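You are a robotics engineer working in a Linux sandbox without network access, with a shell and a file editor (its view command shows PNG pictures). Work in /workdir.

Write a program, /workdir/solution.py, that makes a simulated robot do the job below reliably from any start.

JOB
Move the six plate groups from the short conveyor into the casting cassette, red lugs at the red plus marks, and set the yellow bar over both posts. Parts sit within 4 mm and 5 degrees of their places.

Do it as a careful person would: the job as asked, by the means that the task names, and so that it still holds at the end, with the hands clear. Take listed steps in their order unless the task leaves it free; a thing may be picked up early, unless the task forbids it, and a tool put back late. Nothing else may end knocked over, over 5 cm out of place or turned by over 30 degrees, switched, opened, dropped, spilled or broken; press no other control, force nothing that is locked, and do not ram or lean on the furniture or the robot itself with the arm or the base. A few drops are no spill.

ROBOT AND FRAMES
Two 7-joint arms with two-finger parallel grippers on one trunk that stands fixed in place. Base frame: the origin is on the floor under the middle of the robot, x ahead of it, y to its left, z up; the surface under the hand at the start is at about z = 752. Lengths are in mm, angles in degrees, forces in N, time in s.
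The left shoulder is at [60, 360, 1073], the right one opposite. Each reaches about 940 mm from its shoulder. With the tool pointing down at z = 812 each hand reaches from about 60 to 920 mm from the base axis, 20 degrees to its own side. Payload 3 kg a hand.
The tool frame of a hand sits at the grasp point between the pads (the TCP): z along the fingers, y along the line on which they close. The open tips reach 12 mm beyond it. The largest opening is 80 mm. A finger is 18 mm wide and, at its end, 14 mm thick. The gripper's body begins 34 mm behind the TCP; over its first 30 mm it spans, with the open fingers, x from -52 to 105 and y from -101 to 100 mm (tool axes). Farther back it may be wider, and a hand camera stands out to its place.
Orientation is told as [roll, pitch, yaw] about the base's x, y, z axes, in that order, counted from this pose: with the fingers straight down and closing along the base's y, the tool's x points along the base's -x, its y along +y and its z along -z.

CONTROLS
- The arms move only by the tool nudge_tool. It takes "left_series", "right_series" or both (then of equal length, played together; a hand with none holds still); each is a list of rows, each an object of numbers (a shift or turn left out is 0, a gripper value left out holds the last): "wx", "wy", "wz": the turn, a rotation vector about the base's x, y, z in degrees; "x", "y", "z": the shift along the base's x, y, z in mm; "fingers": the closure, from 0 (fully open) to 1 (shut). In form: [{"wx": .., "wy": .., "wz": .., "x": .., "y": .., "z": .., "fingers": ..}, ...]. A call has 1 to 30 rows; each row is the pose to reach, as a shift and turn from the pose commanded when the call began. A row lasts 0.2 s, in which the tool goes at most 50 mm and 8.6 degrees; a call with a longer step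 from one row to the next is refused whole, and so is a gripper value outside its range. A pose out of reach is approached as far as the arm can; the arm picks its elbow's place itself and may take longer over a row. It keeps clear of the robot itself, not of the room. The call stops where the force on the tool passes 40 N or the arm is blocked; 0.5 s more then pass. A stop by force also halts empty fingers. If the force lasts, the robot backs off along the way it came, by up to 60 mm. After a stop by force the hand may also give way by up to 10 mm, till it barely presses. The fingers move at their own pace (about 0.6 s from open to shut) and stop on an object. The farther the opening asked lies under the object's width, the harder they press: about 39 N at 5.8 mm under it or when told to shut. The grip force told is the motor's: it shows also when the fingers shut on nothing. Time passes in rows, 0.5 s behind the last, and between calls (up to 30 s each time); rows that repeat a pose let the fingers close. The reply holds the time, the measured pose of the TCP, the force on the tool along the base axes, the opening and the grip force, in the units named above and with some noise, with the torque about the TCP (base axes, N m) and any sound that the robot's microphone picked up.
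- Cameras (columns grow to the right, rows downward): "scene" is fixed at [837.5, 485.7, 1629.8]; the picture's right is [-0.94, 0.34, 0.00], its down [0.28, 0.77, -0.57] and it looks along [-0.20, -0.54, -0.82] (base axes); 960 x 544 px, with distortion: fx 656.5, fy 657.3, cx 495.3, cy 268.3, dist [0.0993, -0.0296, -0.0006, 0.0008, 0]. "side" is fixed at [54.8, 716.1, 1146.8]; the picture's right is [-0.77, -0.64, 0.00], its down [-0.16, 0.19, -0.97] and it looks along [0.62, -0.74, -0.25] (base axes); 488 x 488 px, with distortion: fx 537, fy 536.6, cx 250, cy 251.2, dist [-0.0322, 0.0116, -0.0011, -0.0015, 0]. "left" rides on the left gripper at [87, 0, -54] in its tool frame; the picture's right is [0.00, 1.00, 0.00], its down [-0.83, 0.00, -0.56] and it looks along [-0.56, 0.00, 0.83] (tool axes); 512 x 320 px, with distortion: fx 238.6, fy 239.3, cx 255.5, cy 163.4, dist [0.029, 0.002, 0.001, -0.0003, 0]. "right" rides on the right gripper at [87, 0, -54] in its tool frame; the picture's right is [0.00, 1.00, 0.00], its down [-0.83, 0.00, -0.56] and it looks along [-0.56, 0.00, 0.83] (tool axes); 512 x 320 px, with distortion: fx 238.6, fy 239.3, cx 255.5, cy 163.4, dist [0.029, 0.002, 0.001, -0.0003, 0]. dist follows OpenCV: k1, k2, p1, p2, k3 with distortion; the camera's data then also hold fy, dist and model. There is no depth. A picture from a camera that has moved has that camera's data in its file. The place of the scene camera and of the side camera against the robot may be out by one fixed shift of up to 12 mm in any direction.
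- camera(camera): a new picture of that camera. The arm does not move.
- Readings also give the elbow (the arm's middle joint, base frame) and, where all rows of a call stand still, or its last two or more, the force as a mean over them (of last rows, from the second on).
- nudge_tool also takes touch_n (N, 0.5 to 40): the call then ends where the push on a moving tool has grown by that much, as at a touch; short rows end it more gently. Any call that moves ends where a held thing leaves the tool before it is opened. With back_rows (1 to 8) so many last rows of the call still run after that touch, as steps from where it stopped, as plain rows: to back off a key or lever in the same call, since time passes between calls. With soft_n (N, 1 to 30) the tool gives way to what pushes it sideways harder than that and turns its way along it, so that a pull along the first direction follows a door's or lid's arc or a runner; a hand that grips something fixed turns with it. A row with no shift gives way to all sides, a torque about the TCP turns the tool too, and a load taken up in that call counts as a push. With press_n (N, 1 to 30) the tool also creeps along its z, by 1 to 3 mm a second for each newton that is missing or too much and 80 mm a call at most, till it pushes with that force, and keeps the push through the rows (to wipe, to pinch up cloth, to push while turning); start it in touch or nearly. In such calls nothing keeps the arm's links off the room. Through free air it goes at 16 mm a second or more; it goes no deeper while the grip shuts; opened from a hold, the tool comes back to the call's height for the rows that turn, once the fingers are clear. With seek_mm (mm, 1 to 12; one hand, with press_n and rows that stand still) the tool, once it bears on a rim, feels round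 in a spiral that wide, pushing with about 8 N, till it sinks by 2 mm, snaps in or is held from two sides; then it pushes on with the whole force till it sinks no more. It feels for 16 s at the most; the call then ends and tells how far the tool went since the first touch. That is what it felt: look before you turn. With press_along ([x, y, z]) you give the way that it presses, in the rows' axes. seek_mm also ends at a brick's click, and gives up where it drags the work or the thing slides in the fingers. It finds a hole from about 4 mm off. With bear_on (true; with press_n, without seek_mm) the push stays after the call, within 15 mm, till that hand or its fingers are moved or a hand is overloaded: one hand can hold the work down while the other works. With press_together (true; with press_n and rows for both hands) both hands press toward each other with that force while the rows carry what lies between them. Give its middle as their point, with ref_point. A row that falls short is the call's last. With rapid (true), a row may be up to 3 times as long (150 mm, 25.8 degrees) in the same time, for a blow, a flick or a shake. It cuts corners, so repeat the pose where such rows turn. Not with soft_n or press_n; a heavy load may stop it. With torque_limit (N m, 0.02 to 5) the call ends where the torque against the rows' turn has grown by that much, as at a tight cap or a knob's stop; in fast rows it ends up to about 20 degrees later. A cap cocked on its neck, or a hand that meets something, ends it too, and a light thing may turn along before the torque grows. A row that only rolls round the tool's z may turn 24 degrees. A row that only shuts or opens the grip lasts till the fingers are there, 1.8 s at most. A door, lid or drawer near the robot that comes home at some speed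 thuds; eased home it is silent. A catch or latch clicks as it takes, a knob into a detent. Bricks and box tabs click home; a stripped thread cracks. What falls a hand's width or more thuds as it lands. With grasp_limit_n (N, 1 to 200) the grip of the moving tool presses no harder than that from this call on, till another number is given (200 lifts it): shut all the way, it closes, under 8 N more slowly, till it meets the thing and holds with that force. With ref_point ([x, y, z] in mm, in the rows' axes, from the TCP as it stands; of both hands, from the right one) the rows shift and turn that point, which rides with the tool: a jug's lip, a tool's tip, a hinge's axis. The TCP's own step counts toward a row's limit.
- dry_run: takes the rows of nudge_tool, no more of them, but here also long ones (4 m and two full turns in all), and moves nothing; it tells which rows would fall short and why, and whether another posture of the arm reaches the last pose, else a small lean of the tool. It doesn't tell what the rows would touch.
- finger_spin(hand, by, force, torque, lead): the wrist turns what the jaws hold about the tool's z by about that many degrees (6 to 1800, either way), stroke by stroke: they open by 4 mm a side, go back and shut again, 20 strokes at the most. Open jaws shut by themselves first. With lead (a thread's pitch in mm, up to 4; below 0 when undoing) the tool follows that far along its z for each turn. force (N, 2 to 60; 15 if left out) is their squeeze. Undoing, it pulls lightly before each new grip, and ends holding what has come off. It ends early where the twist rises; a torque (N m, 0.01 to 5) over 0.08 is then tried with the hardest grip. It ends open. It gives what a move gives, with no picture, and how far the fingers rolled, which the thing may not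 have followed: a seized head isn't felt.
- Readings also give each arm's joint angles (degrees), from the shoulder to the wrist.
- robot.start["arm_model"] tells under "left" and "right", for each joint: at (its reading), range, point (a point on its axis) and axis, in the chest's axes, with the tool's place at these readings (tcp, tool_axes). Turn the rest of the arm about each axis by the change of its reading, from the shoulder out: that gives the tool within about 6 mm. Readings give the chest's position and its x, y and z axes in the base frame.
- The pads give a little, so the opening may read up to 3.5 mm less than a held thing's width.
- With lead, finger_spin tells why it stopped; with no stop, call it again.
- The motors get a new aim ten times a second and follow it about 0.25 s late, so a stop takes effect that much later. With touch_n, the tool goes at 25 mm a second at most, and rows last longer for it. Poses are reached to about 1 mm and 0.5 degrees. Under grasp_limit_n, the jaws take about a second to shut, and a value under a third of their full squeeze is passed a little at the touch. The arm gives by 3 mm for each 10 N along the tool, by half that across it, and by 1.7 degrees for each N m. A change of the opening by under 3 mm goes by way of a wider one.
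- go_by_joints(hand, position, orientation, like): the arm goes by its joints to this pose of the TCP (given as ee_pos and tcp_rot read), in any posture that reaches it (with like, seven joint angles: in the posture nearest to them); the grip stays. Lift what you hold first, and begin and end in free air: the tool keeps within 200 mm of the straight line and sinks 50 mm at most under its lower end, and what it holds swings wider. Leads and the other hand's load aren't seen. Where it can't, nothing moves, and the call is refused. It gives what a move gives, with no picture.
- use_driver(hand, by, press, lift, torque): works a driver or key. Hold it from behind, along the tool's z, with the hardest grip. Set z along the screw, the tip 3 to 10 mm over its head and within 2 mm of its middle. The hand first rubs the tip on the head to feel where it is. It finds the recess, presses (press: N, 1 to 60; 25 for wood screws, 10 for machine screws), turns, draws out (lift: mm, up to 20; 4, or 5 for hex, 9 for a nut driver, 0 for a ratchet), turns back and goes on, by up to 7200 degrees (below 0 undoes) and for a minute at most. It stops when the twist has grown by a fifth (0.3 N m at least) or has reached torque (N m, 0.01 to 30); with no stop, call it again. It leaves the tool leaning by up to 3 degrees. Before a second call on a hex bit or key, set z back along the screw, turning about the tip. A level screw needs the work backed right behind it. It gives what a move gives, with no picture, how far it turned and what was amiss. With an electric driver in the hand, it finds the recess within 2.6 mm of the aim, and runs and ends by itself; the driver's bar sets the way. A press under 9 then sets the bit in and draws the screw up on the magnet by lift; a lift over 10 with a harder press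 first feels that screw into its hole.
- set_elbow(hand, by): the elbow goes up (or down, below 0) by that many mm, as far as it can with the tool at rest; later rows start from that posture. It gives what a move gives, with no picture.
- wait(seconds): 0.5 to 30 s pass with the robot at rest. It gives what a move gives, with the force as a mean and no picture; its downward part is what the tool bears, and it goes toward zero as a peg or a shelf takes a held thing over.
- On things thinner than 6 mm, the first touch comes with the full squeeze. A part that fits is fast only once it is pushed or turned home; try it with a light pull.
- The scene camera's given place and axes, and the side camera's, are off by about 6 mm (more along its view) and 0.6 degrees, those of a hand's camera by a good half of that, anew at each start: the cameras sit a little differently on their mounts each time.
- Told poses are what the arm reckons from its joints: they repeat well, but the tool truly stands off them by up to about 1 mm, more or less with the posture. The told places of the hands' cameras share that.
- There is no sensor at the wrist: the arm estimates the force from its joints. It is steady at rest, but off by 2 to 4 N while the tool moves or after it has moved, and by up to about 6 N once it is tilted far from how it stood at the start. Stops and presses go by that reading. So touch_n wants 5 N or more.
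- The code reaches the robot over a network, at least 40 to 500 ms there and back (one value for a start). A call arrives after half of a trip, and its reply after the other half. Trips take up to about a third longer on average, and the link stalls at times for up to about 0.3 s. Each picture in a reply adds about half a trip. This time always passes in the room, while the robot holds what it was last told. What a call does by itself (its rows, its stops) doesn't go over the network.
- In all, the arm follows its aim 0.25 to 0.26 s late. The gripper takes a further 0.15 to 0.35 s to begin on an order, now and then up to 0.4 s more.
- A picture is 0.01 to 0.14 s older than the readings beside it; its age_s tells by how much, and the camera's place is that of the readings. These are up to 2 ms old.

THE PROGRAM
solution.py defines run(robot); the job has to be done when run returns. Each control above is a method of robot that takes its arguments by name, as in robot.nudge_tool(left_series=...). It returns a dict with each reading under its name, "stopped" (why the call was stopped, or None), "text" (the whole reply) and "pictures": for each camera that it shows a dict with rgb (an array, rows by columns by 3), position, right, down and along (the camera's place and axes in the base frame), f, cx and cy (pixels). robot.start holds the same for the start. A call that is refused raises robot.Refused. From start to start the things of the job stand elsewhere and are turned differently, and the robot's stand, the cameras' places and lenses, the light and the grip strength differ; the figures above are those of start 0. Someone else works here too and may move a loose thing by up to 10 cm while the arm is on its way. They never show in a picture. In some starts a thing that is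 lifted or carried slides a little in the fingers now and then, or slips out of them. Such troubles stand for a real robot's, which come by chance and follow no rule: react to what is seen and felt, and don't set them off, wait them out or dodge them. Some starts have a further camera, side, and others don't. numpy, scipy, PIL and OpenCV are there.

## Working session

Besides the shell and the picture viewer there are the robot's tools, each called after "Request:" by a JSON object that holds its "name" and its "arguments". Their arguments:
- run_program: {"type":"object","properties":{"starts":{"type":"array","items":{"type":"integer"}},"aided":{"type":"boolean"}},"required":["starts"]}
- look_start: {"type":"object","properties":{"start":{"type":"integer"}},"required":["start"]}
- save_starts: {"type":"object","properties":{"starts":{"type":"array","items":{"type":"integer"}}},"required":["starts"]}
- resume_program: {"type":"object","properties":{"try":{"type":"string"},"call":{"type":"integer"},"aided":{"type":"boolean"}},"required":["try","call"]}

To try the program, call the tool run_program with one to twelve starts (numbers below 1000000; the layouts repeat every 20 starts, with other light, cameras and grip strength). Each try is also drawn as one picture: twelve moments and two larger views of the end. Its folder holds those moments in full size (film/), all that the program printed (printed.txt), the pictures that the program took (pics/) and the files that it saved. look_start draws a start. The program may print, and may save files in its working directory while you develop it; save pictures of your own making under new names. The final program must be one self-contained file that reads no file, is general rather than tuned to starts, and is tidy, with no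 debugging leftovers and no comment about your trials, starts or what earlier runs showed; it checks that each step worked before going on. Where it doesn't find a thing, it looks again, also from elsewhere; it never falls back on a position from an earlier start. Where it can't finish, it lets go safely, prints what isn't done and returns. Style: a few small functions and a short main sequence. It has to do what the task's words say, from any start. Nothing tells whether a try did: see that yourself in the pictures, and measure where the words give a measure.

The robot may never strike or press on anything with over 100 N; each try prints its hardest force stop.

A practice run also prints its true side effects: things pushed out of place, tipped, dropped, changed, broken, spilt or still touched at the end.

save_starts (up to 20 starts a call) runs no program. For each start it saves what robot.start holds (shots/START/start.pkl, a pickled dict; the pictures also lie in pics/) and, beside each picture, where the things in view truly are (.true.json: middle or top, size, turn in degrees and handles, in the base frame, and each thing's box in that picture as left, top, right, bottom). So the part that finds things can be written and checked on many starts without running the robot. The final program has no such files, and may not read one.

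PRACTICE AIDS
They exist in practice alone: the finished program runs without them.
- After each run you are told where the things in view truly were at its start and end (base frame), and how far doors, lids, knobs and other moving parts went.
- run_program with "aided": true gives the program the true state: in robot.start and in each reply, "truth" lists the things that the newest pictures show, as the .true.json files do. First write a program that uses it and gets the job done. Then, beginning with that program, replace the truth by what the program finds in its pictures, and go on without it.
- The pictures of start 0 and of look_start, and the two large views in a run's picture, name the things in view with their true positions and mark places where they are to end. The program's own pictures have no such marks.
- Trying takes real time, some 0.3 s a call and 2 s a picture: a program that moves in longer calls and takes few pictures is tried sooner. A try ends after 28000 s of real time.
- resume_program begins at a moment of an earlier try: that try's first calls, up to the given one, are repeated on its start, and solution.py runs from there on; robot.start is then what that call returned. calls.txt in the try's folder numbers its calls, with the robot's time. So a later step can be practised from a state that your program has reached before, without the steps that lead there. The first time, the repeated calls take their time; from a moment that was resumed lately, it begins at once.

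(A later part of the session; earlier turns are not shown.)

View /workdir/dbg/m.png

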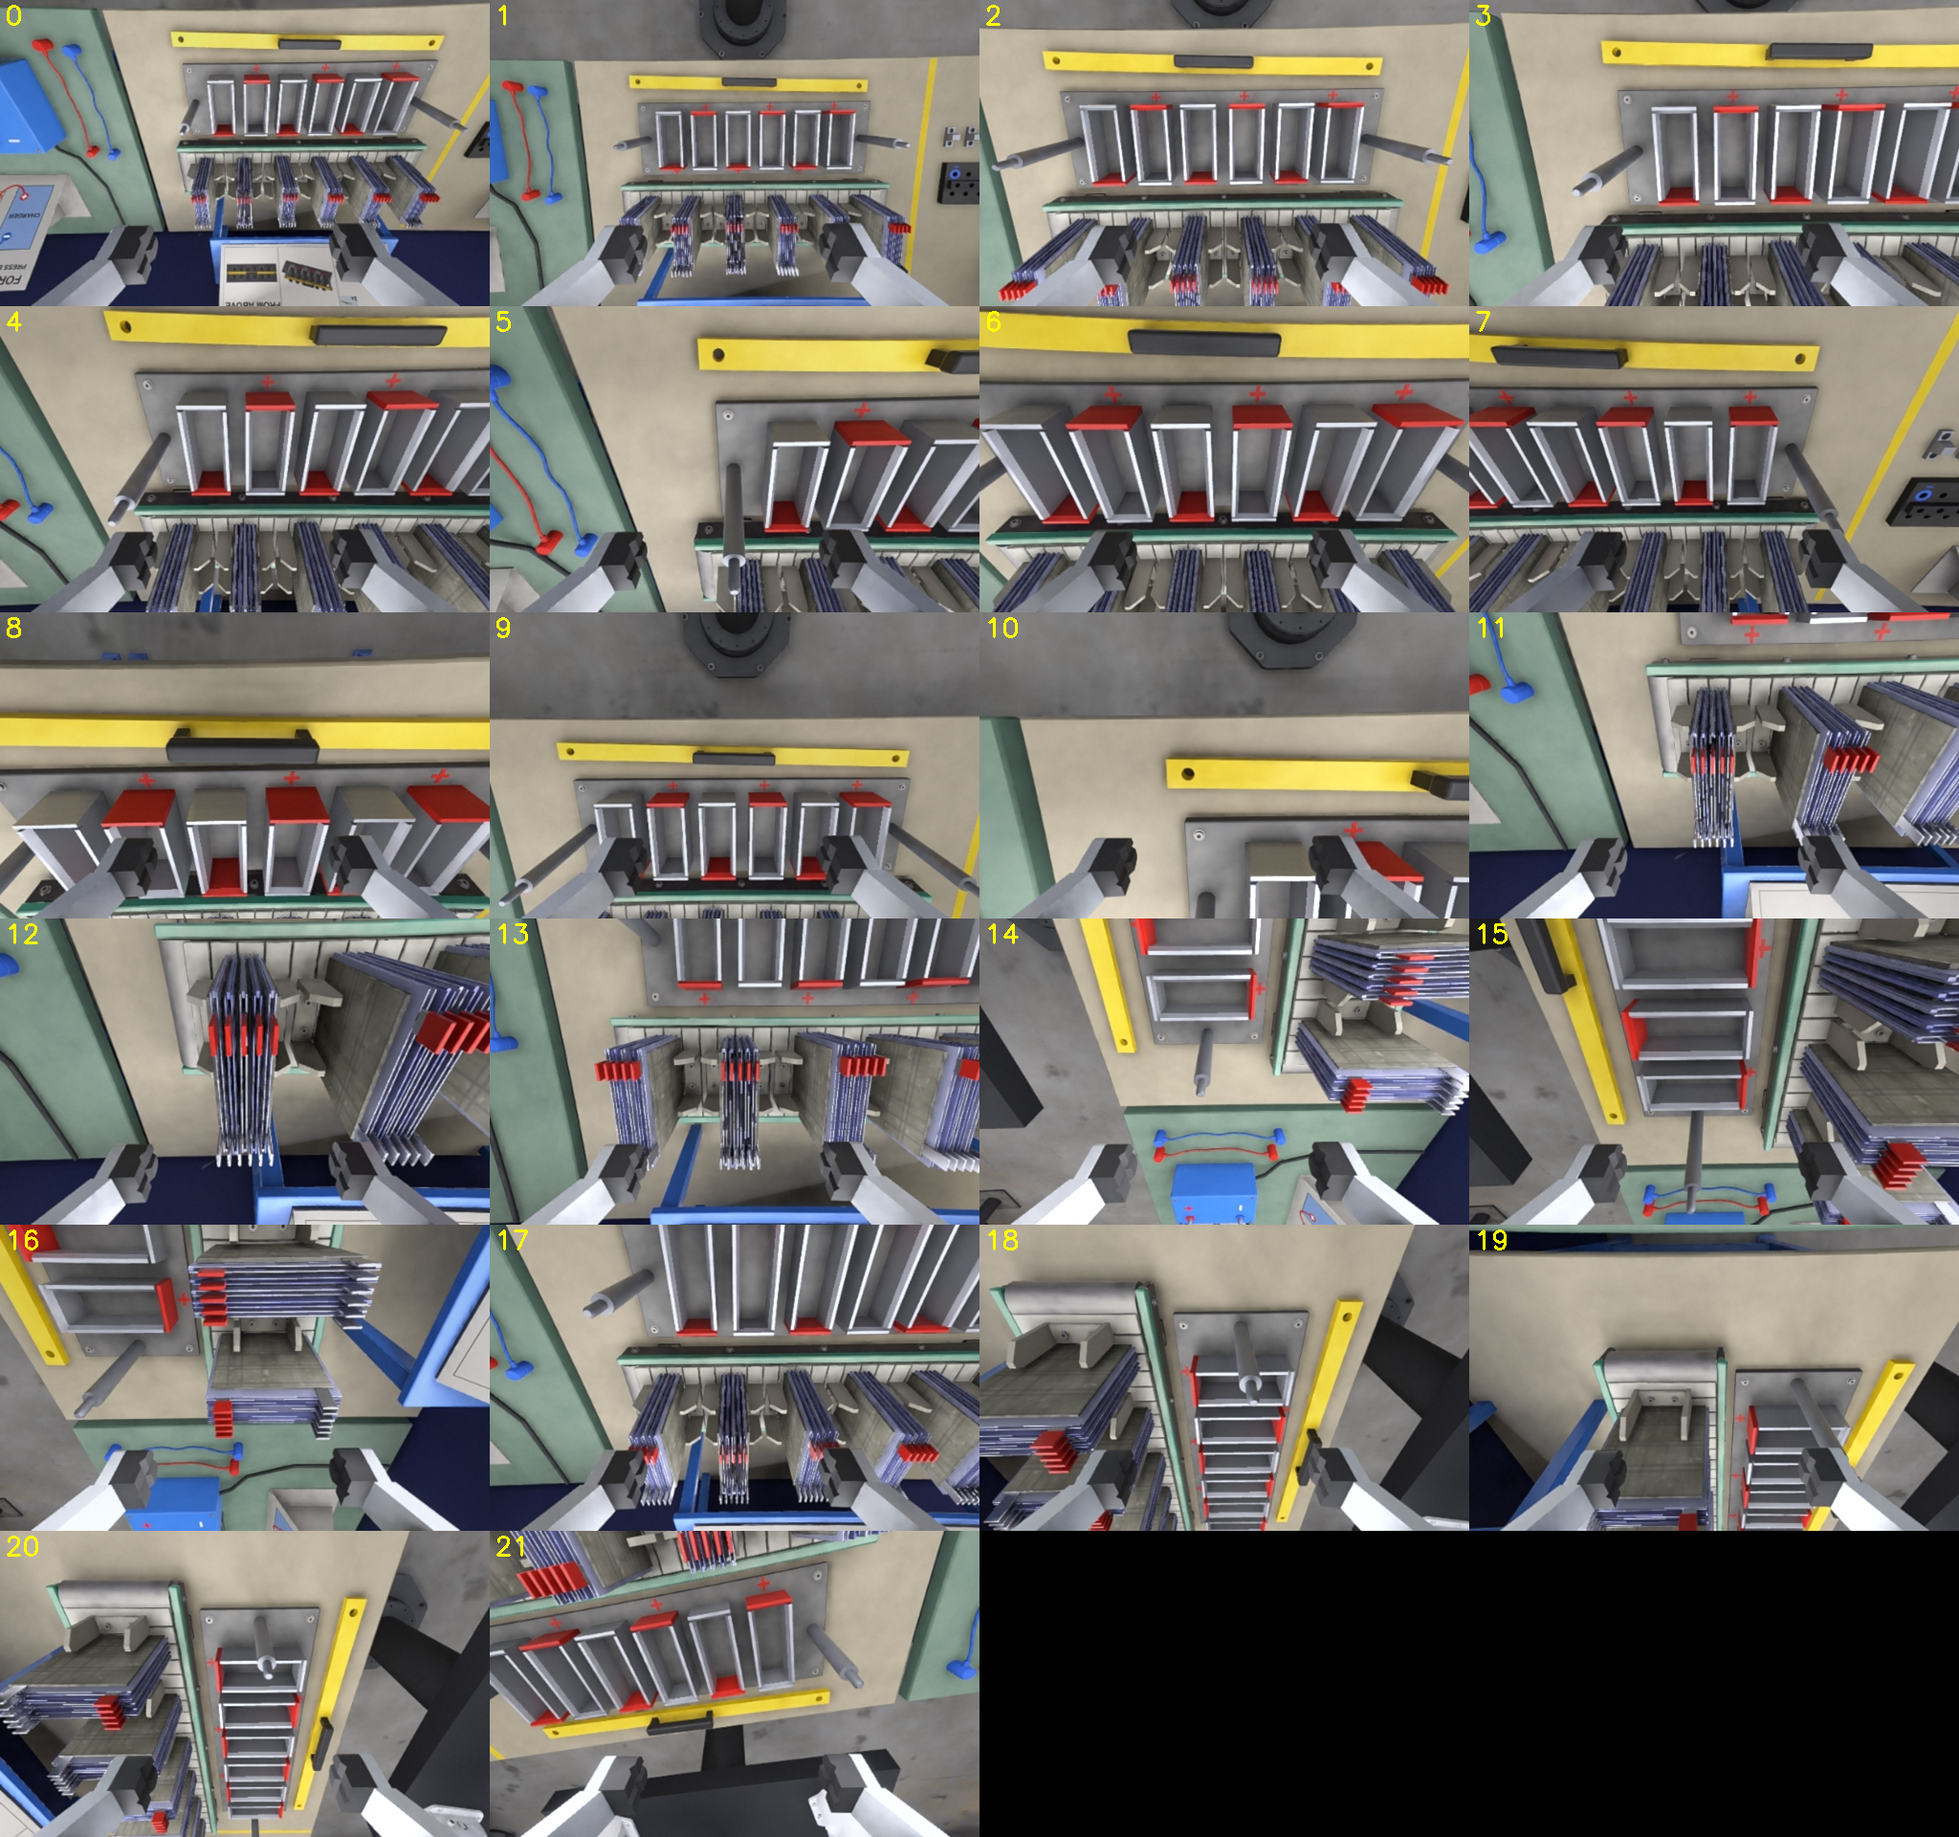

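```bash
cd /workdir; mkdir -p dev; cat > dev/lib.py <<'EOF'
import pickle, cv2, numpy as np
from scipy.spatial.transform import Rotation as Rot
class Cam:
    def __init__(s, p, fix=None):
        s.p=p; s.rgb=p['rgb']
        R=np.array([p['right'],p['down'],p['along']],float).T
        u,_,vt=np.linalg.svd(R); s.R0=u@vt; s.t0=np.array(p['position'],float)
        s.K=np.array([[p['f'],0,p['cx']],[0,p['fy'],p['cy']],[0,0,1.]]); s.d=np.array(p['dist'],float)
        s.set(np.zeros(6) if fix is None else fix)
    def set(s,fix):
        s.t=s.t0+s.R0@fix[:3]; s.R=s.R0@Rot.from_rotvec(fix[3:6],degrees=True).as_matrix()
    def proj(s,P):
        c=(np.asarray(P,float)-s.t)@s.R; z=np.maximum(c[...,2],1e-3)
        x,y=c[...,0]/z,c[...,1]/z; r=np.minimum(x*x+y*y,9); k1,k2,p1,p2,k3=s.d
        g=1+r*(k1+r*(k2+r*k3))
        return np.stack([s.K[0,0]*(x*g+2*p1*x*y+p2*(r+2*x*x))+s.K[0,2], s.K[1,1]*(y*g+p1*(r+2*y*y)+2*p2*x*y)+s.K[1,2]],-1)
    def ray(s,uv):
        n=cv2.undistortPoints(np.asarray(uv,float).reshape(-1,1,2),s.K,s.d).reshape(-1,2)
        return np.c_[n,np.ones(len(n))]@s.R.T
    def onz(s,uv,z):
        d=s.ray(uv); return s.t+d*((z-s.t[2])/d[:,2])[:,None]
    def plane(s,o,a,b,na,nb,res):
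        A,B=np.meshgrid(np.arange(na)*res,np.arange(nb)*res)
        P=np.array(o,float)+A[...,None]*np.array(a,float)+B[...,None]*np.array(b,float)
        uv=s.proj(P).astype(np.float32)
        return cv2.remap(s.rgb,uv[...,0],uv[...,1],cv2.INTER_CUBIC)
def tri(cams,uvs):
    A=np.zeros((3,3));b=np.zeros(3)
    for c,uv in zip(cams,uvs):
        d=c.ray([uv])[0]; d/=np.linalg.norm(d); M=np.eye(3)-np.outer(d,d); A+=M; b+=M@c.t
    return np.linalg.solve(A,b)
def save(n,im): cv2.imwrite('/workdir/dbg/'+n+'.png',np.ascontiguousarray(im[...,::-1]) if im.ndim==3 else im)
def grid(im,o0,o1,res,step=20):
    im=im.copy()
    for v in range(int(np.ceil(o0/step))*step,int(o0+im.shape[1]*res),step):
        x=int(round((v-o0)/res)); im[::4,x]=(0,255,255); cv2.putText(im,str(v),(x+2,12),0,0.38,(0,255,0),1)
    for v in range(int(np.ceil(o1/step))*step,int(o1+im.shape[0]*res),step):
        y=int(round((v-o1)/res)); im[y,::4]=(0,255,255); cv2.putText(im,str(v),(2,y-2),0,0.38,(0,255,0),1)
    return im
EOF
cat > dev/m1.py <<'EOF'
from lib import *
L=pickle.load(open('/workdir/runs/004_start0/log.pkl','rb'))
C=[Cam(r['pictures'][h]) for h,r,s in L]
out=[]
for i,z in ((2,752),(2,802),(6,802)):
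    out.append(grid(C[i].plane((410,-320,z),(0,1,0),(1,0,0),1900,800,1/3),-320,410,1/3))
save('m',np.vstack(out[:2]))
save('z',np.vstack([cv2.resize(C[i].rgb,None,fx=3,fy=3,interpolation=cv2.INTER_CUBIC) for i in (5,12)]))
EOF
cd dev; python3 m1.py
```

```text
(no output)
```

View /workdir/dbg/m.png

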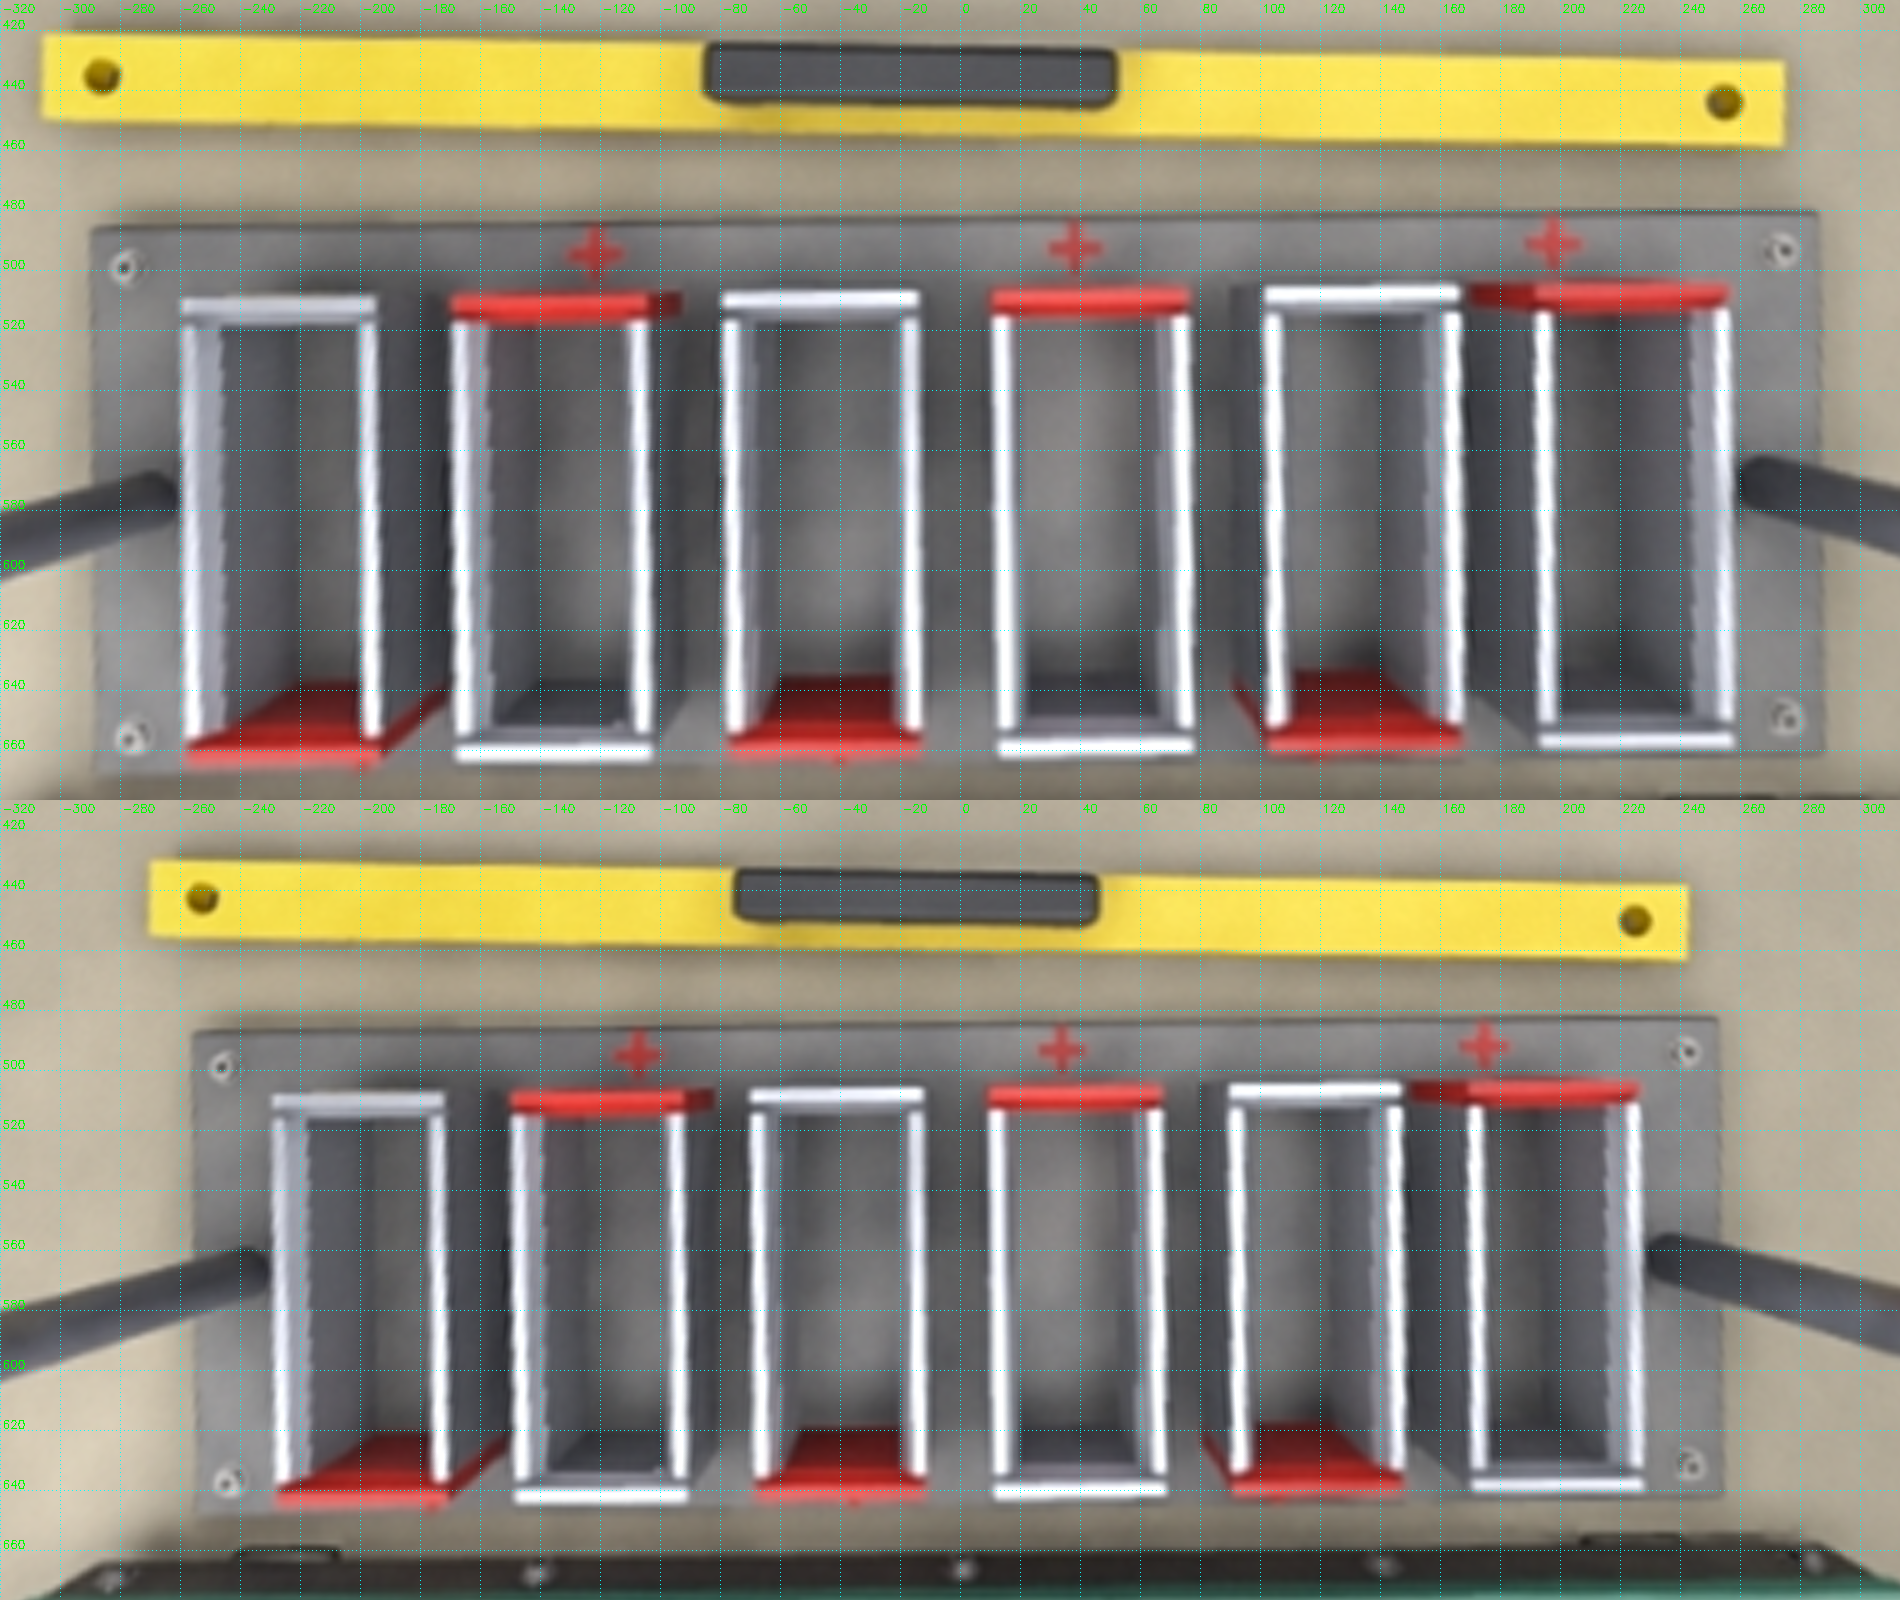

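View /workdir/dbg/z.png

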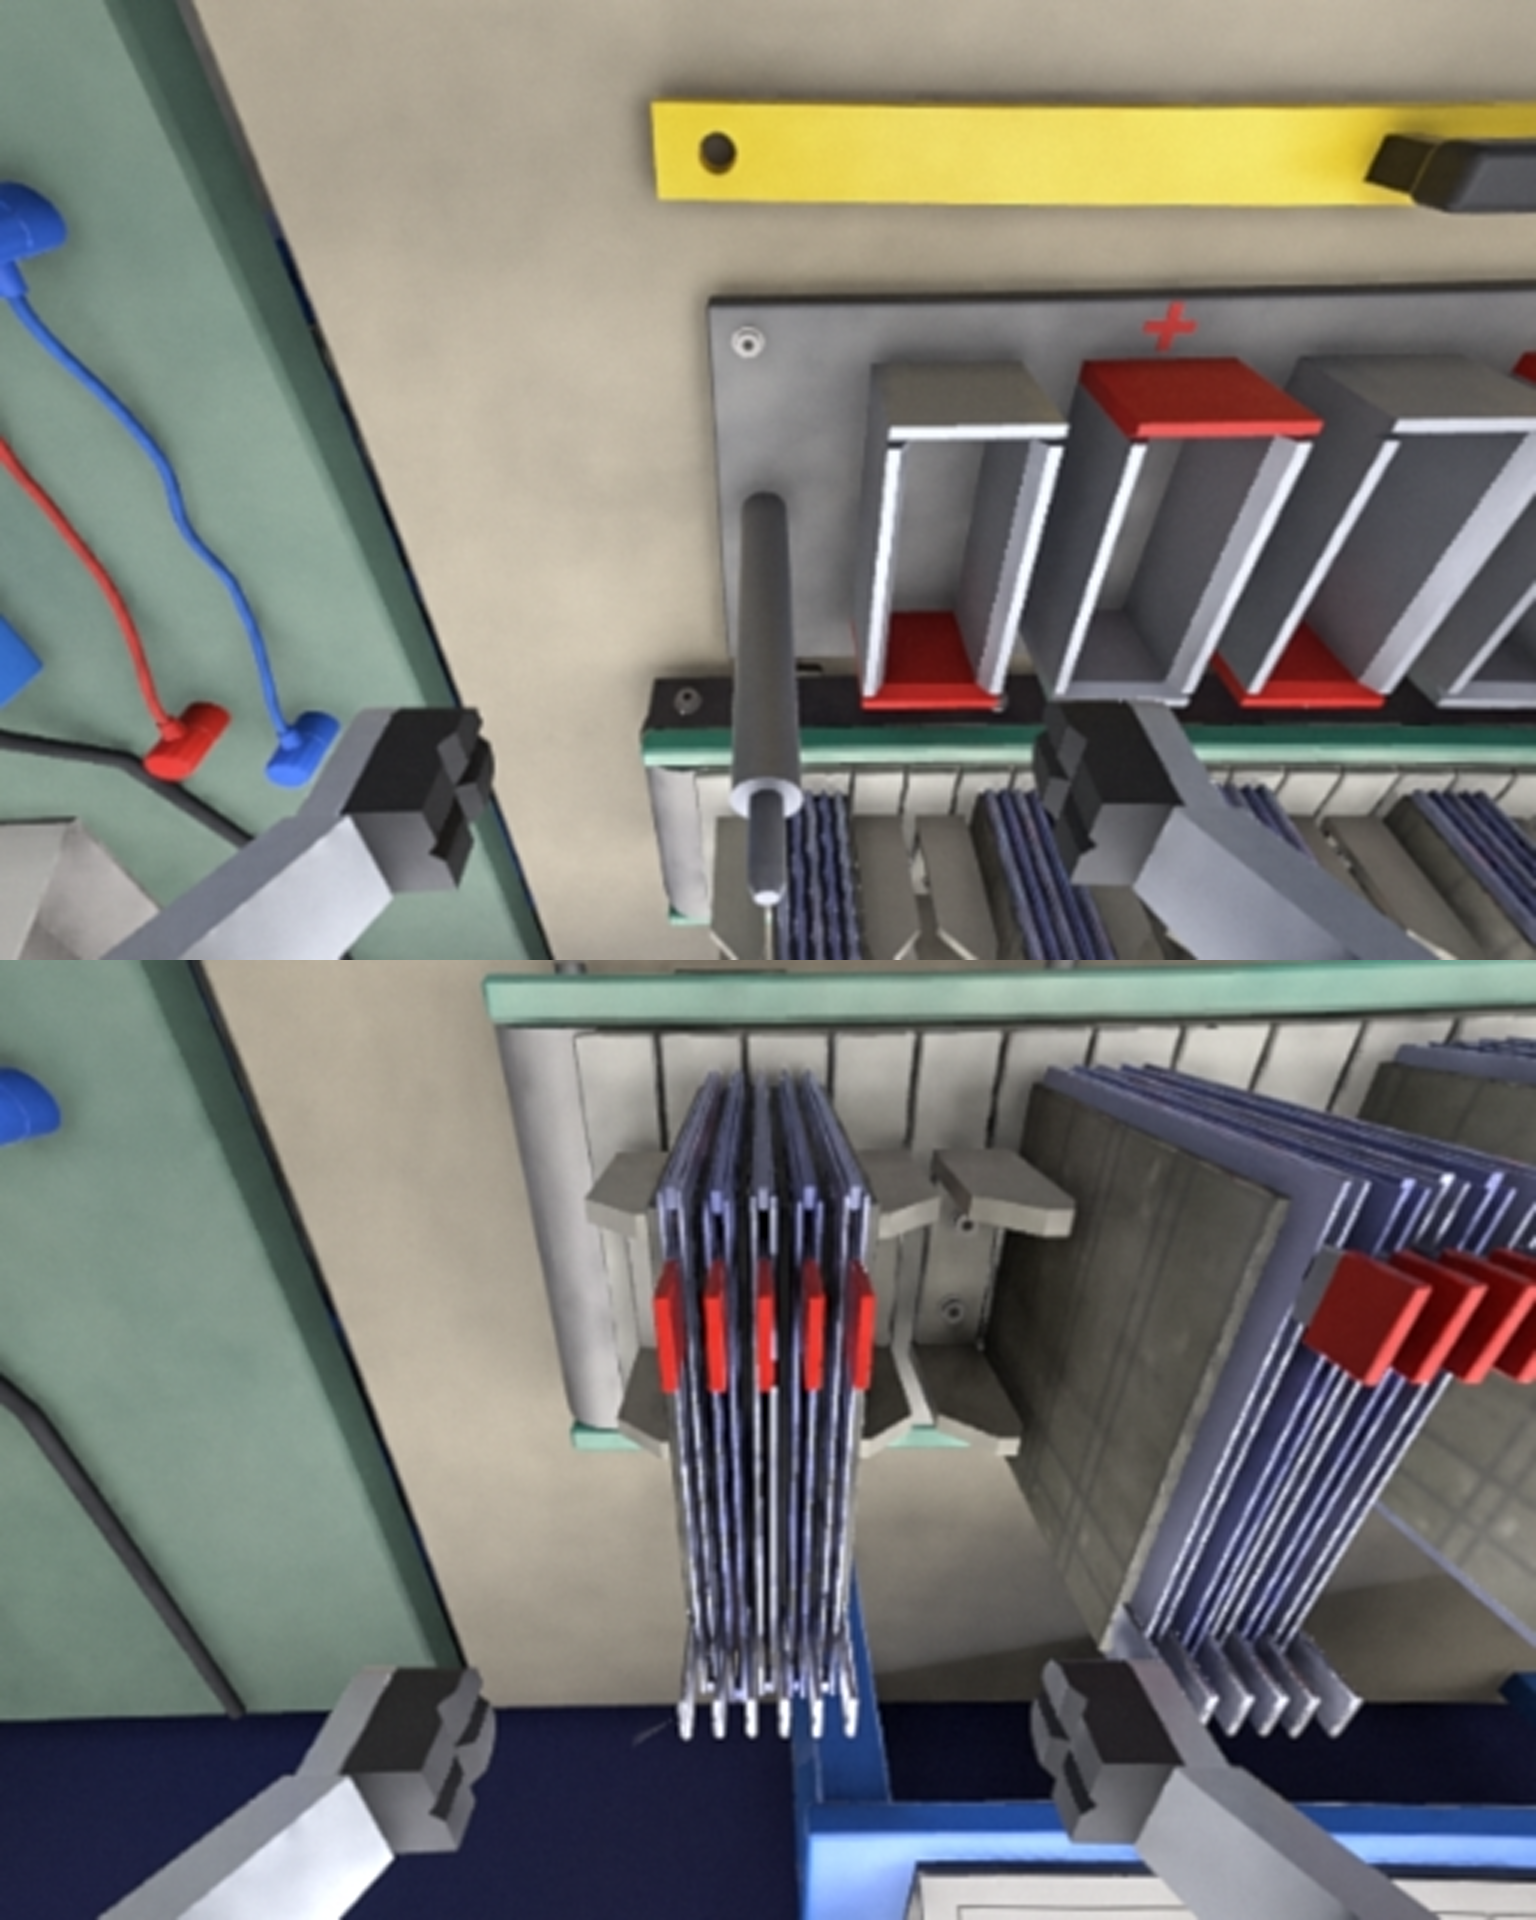

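```bash
cd /workdir/dev; cat > m2.py <<'EOF'
from lib import *
from scipy.optimize import least_squares
from scipy import ndimage as ni
L=pickle.load(open('/workdir/runs/004_start0/log.pkl','rb'))
C=[Cam(r['pictures'][h]) for h,r,s in L[:-1]]
def red(im):
    f=im.astype(np.float32); return (f[...,0]-np.maximum(f[...,1],f[...,2]))/(f.sum(-1)/3+20)
res=0.5
T=np.zeros((49,49),np.float32); T[20:29,6:43]=1; T[6:43,20:29]=1; T=cv2.GaussianBlur(T,(0,0),2)
marks=np.array([(493+ (0 if i%2 else 164), -202+80*i,752.) for i in range(6)])
obs=[];tiles=[]
for i,c in enumerate(C):
    row=[]
    for k,m in enumerate(marks):
        im=c.plane(m-(24,24,0),(0,1,0),(1,0,0),97,97,res)
        s=cv2.matchTemplate(red(im),T,cv2.TM_CCOEFF_NORMED)
        y,x=np.unravel_index(s.argmax(),s.shape)
        if s.max()>0.85 and 0<x<48 and 0<y<48:
            dx=0.5*(s[y,x-1]-s[y,x+1])/(s[y,x-1]-2*s[y,x]+s[y,x+1]); dy=0.5*(s[y-1,x]-s[y+1,x])/(s[y-1,x]-2*s[y,x]+s[y+1,x])
            P=m+((y+dy-24)*res,(x+dx-24)*res,0)
            obs.append((i,k,c.proj(P)))
            print(i,k,P.round(1),round(float(s.max()),2))
def resid(v):
    for c in C: c.set(v[:6])
    cx,cy,a,off,z,pitch=v[6:]
    R=Rot.from_euler('z',a,degrees=True).as_matrix()
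    P=np.array([((-off if i%2 else off),(i-2.5)*pitch,0) for i in range(6)])@R.T+(cx,cy,z)
    return np.concatenate([C[i].proj(P[k])-uv for i,k,uv in obs])
r=least_squares(resid,np.r_[np.zeros(6),575,-2,0,82,752,80],loss='soft_l1',f_scale=0.3)
print(r.x.round(2), np.abs(r.fun).mean())
for o,e in zip(obs,r.fun.reshape(-1,2)): print(o[0],o[1],e.round(2))
print(np.sqrt(np.diag(np.linalg.inv(r.jac.T@r.jac)))*0.3)
np.save('fix0.npy',r.x)
EOF
python3 m2.py
```

```text
0 1 [ 492.7 -122.6  752. ] 0.89
0 3 [491.1  36.7 752. ] 0.91
0 5 [489.7 195.6 752. ] 0.89
2 1 [ 494.2 -121.5  752. ] 0.92
2 3 [492.3  38.3 752. ] 0.92
2 5 [490.8 197.9 752. ] 0.93
3 1 [ 492.9 -121.8  752. ] 0.96
3 3 [491.3  37.7 752. ] 0.96
3 5 [489.7 196.8 752. ] 0.86
4 1 [ 493.2 -121.8  752. ] 0.96
4 3 [491.8  37.3 752. ] 0.97
5 1 [ 492.1 -122.1  752. ] 0.98
6 1 [ 495.3 -121.2  752. ] 0.97
6 3 [493.5  38.7 752. ] 0.98
6 5 [492.  197.8 752. ] 0.98
7 1 [ 496.2 -121.6  752. ] 0.96
7 3 [494.5  38.8 752. ] 0.97
7 5 [492.9 198.5 752. ] 0.97
8 1 [ 494.8 -120.2  752. ] 0.97
8 3 [492.9  39.3 752. ] 0.96
8 5 [490.9 197.7 752. ] 0.97
9 1 [ 494.  -120.3  752. ] 0.93
9 3 [492.4  39.5 752. ] 0.94
9 5 [490.4 198.9 752. ] 0.93
10 1 [ 491.6 -120.3  752. ] 0.98
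11 0 [ 656.4 -202.4  752. ] 0.86
11 2 [654.8 -43.2 752. ] 0.9
13 0 [ 656.1 -201.7  752. ] 0.96
13 2 [654.4 -42.  752. ] 0.96
13 4 [652.7 117.5 752. ] 0.96
16 0 [ 653.7 -199.9  752. ] 0.95
19 0 [ 657.2 -200.   752. ] 0.9
19 2 [656.1 -40.7 752. ] 0.87
21 0 [ 657.1 -196.   752. ] 0.97
21 2 [655.4 -36.1 752. ] 0.97
21 4 [653.8 125.  752. ] 0.95
[ 1.4000e+00  2.2000e-01 -2.2200e+00 -1.3000e-01  2.0000e-02  5.7000e-01
  5.7484e+02  1.1000e+00  3.0000e-02  8.1310e+01  7.5351e+02  8.0030e+01] 0.10992138489517088
0 1 [-0.05  0.13]
0 3 [0.02 0.12]
0 5 [0.01 0.06]
2 1 [ 0.   -0.04]
2 3 [0.04 0.13]
2 5 [0.02 0.05]
3 1 [0.21 0.  ]
3 3 [ 0.18 -0.07]
3 5 [ 0.18 -0.09]
4 1 [0.12 0.31]
4 3 [0.03 0.1 ]
5 1 [-0.01  0.19]
6 1 [-0.12 -0.19]
6 3 [-0.03 -0.1 ]
6 5 [-0.21 -0.23]
7 1 [-0.4   0.18]
7 3 [-0.05  0.21]
7 5 [0.08 0.12]
8 1 [-0.04  0.1 ]
8 3 [ 0.11 -0.04]
8 5 [-0.05 -0.1 ]
9 1 [ 0.1  -0.09]
9 3 [ 0.08 -0.17]
9 5 [ 0.02 -0.05]
10 1 [-0.38 -0.15]
11 0 [ 0.16 -0.3 ]
11 2 [ 0.08 -0.11]
13 0 [0.06 0.1 ]
13 2 [0.08 0.18]
13 4 [-0.16  0.26]
16 0 [-0.01  0.03]
19 0 [-0.1  -0.06]
19 2 [ 0.05 -0.2 ]
21 0 [-0.02  0.09]
21 2 [-0.1  0. ]
21 4 [ 0.08 -0.1 ]
[0.3291155  0.53297185 0.44774364 0.05805732 0.04392345 0.03302517
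 0.13659012 0.13953285 0.03770199 0.11287543 0.53272222 0.05663603]
```

```bash
cd /workdir/dev; cat > m3.py <<'EOF'
from lib import *
L=pickle.load(open('/workdir/runs/004_start0/log.pkl','rb'))
fix=np.load('fix0.npy')
C=[Cam(r['pictures'][h],fix[:6]) for h,r,s in L[:-1]]
res=1/5
out=[]
# posts on plane x=575 / y=-270
out.append(grid(C[5].plane((574.8,-300,930),(0,1,0),(0,0,-1),300,950,res),-300,-930,res,10))
out.append(grid(C[15].plane((545,-269,930),(1,0,0),(0,0,-1),300,950,res),545,-930,res,10))
out.append(grid(C[18].plane((545,-269,930),(1,0,0),(0,0,-1),300,950,res),545,-930,res,10))
out.append(grid(C[14].plane((545,-269,930),(1,0,0),(0,0,-1),300,950,res),545,-930,res,10))
out.append(grid(C[9].plane((574.8,-300,930),(0,1,0),(0,0,-1),300,950,res),-300,-930,res,10))
out.append(grid(C[7].plane((574.8,240,930),(0,1,0),(0,0,-1),300,950,res),240,-930,res,10))
a=np.hstack(out)
b=np.hstack([grid(C[12].plane((690,-168,965),(1,0,0),(0,0,-1),900,900,res),690,-965,res,10),grid(C[19].plane((690,-268,965),(1,0,0),(0,0,-1),900,900,res),690,-965,res,10)])
save('m',np.vstack([a,b]))
EOF
python3 m3.py
```

```text
(no output)
```

View /workdir/dbg/m.png

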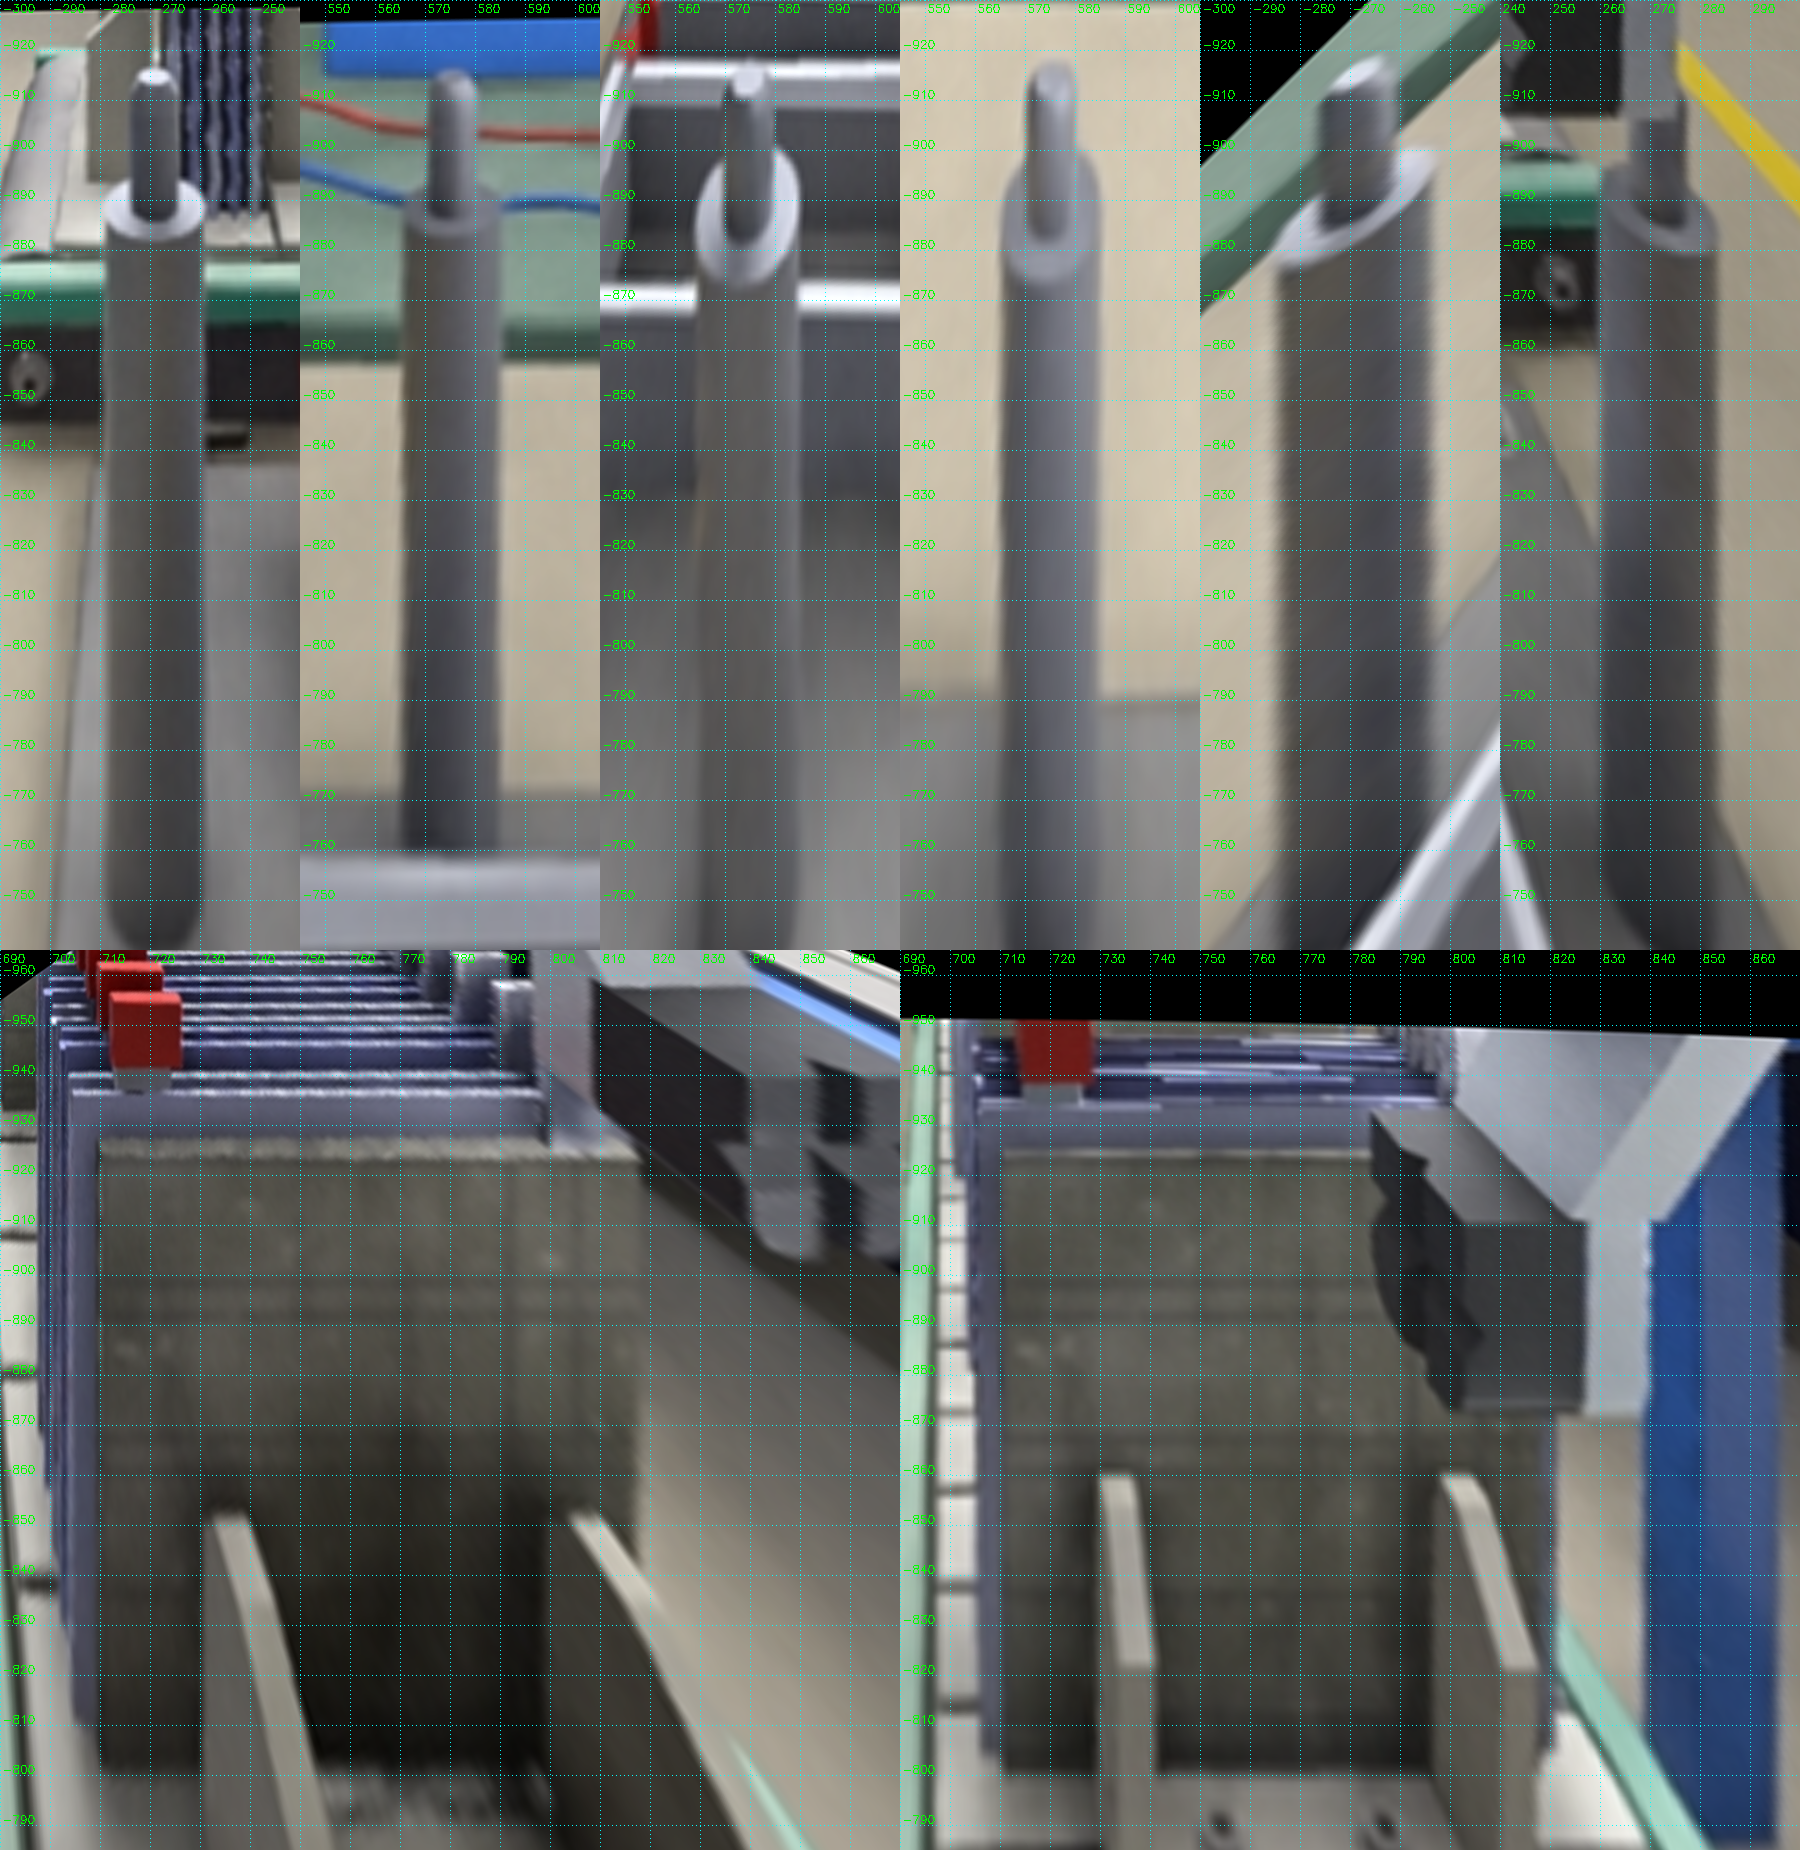

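```bash
cd /workdir; cat > dev/probe_head.py <<'EOF'
import pickle, numpy as np
from scipy.spatial.transform import Rotation as Rot
class P:
    def __init__(s, robot): s.robot=robot; s.r=robot.start; s.log=[]
    def pose(s,h):
        return np.array(s.r[h+'_ee_pos']), Rot.from_euler('xyz', s.r[h+'_tcp_rot'], degrees=True)
    def show(s,h,tag):
        r=s.r
        print(tag,'->', r[h+'_ee_pos'], r[h+'_tcp_rot'], 'F',r[h+'_contact_force'],'M',r[h+'_moment'],'gap',r[h+'_finger_gap'],r[h+'_finger_force'], r['stopped'], 'j7',r[h+'_joint angles'][6], 't',r['time_s'], [l for l in r['text'].split('\n') if 'sound' in l or 'heard' in l])
    def move(s,h,p,rpy,step=35,fingers=None,hold=1,**kw):
        p0,R0=s.pose(h)
        R1=Rot.from_euler('xyz',rpy,degrees=True)
        w=(R1*R0.inv()).as_rotvec(degrees=True); d=np.array(p)-p0
        n=int(max(np.linalg.norm(d)/step,np.linalg.norm(w)/7))+1
        rows=[dict(zip(('x','y','z','wx','wy','wz'),map(float,np.r_[d,w]*min(1,(i+1)/n)))) for i in range(n+hold)]
        if fingers is not None: rows[0]['fingers']=fingers
        s.r=s.robot.nudge_tool(**{h+'_series':rows},**kw); s.show(h,f'{h} {p} {rpy}')
    def grip(s,h,f,**kw):
        s.r=s.robot.nudge_tool(**{h+'_series':[{'fingers':f}]*3},**kw); s.show(h,f'grip {f}')
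    def wait(s,h,t=1):
        s.r=s.robot.wait(seconds=t); s.show(h,'wait')
    def snap(s,h):
        r=s.robot.camera(camera=h); s.log.append((h,r,s.r))
        for t in r.get('truth',[]):
            if 'plate' in t['name'] or 'bar' in t['name']:
                key=(tuple(t['centre']),t['yaw'],t['tilt'])
                if key not in s.__dict__.setdefault('seen',set()): s.seen.add(key); print('    truth',t['name'],key)
    def end(s): pickle.dump(s.log,open('log.pkl','wb'))
EOF
cat dev/probe_head.py > solution.py; cat >> solution.py <<'EOF'
def run(robot):
    p=P(robot); h='right'
    p.move('left',(400,560,1200),(0,0,0))
    p.move(h,(575,-200,930),(0,0,0),fingers=0.4)
    for dx in (0,15,25,32,-15,-25,-32):
        p.move(h,(575+dx,-200,895),(0,0,0))
        p.move(h,(575+dx,-200,845),(0,0,0),step=2,touch_n=6)
        if dx in (0,32): p.snap('side'); p.snap('scene')
        q=p.pose(h)[0]; p.move(h,(q[0],q[1],895),(0,0,0))
    p.move(h,(600,-250,1000),(0,0,0),fingers=0.2)
    p.move(h,(765,-250,990),(0,0,0))
    p.move(h,(765,-250,798+128),(0,0,0),step=15); p.snap(h); p.wait(h)
    p.grip(h,1); p.snap(h)
    p.move(h,(765,-250,798+128+30),(0,0,0),step=10); p.wait(h); p.snap(h); p.snap('scene')
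    p.move(h,(765,-250,798+128+80),(0,0,0),step=20)
    p.move(h,(600,-200,1080),(0,0,0),step=25); p.snap(h)
    p.move(h,(575,-200,1080),(0,0,90)); p.snap('side');p.snap('scene')
    p.move(h,(575,-200,1080),(0,0,179.9)); p.snap(h)
    p.move(h,(575,-200,945),(0,0,179.9),step=25); p.snap(h); p.wait(h)
    p.move(h,(575,-200,870),(0,0,179.9),step=4,touch_n=6); p.wait(h); p.snap(h); p.snap('scene')
    p.grip(h,0.3); p.snap(h)
    p.move(h,(575,-200,1000),(0,0,179.9),step=25); p.snap(h); p.snap('scene')
    print(p.r['text'])
    p.end()
EOF
```

```text
(no output)
```

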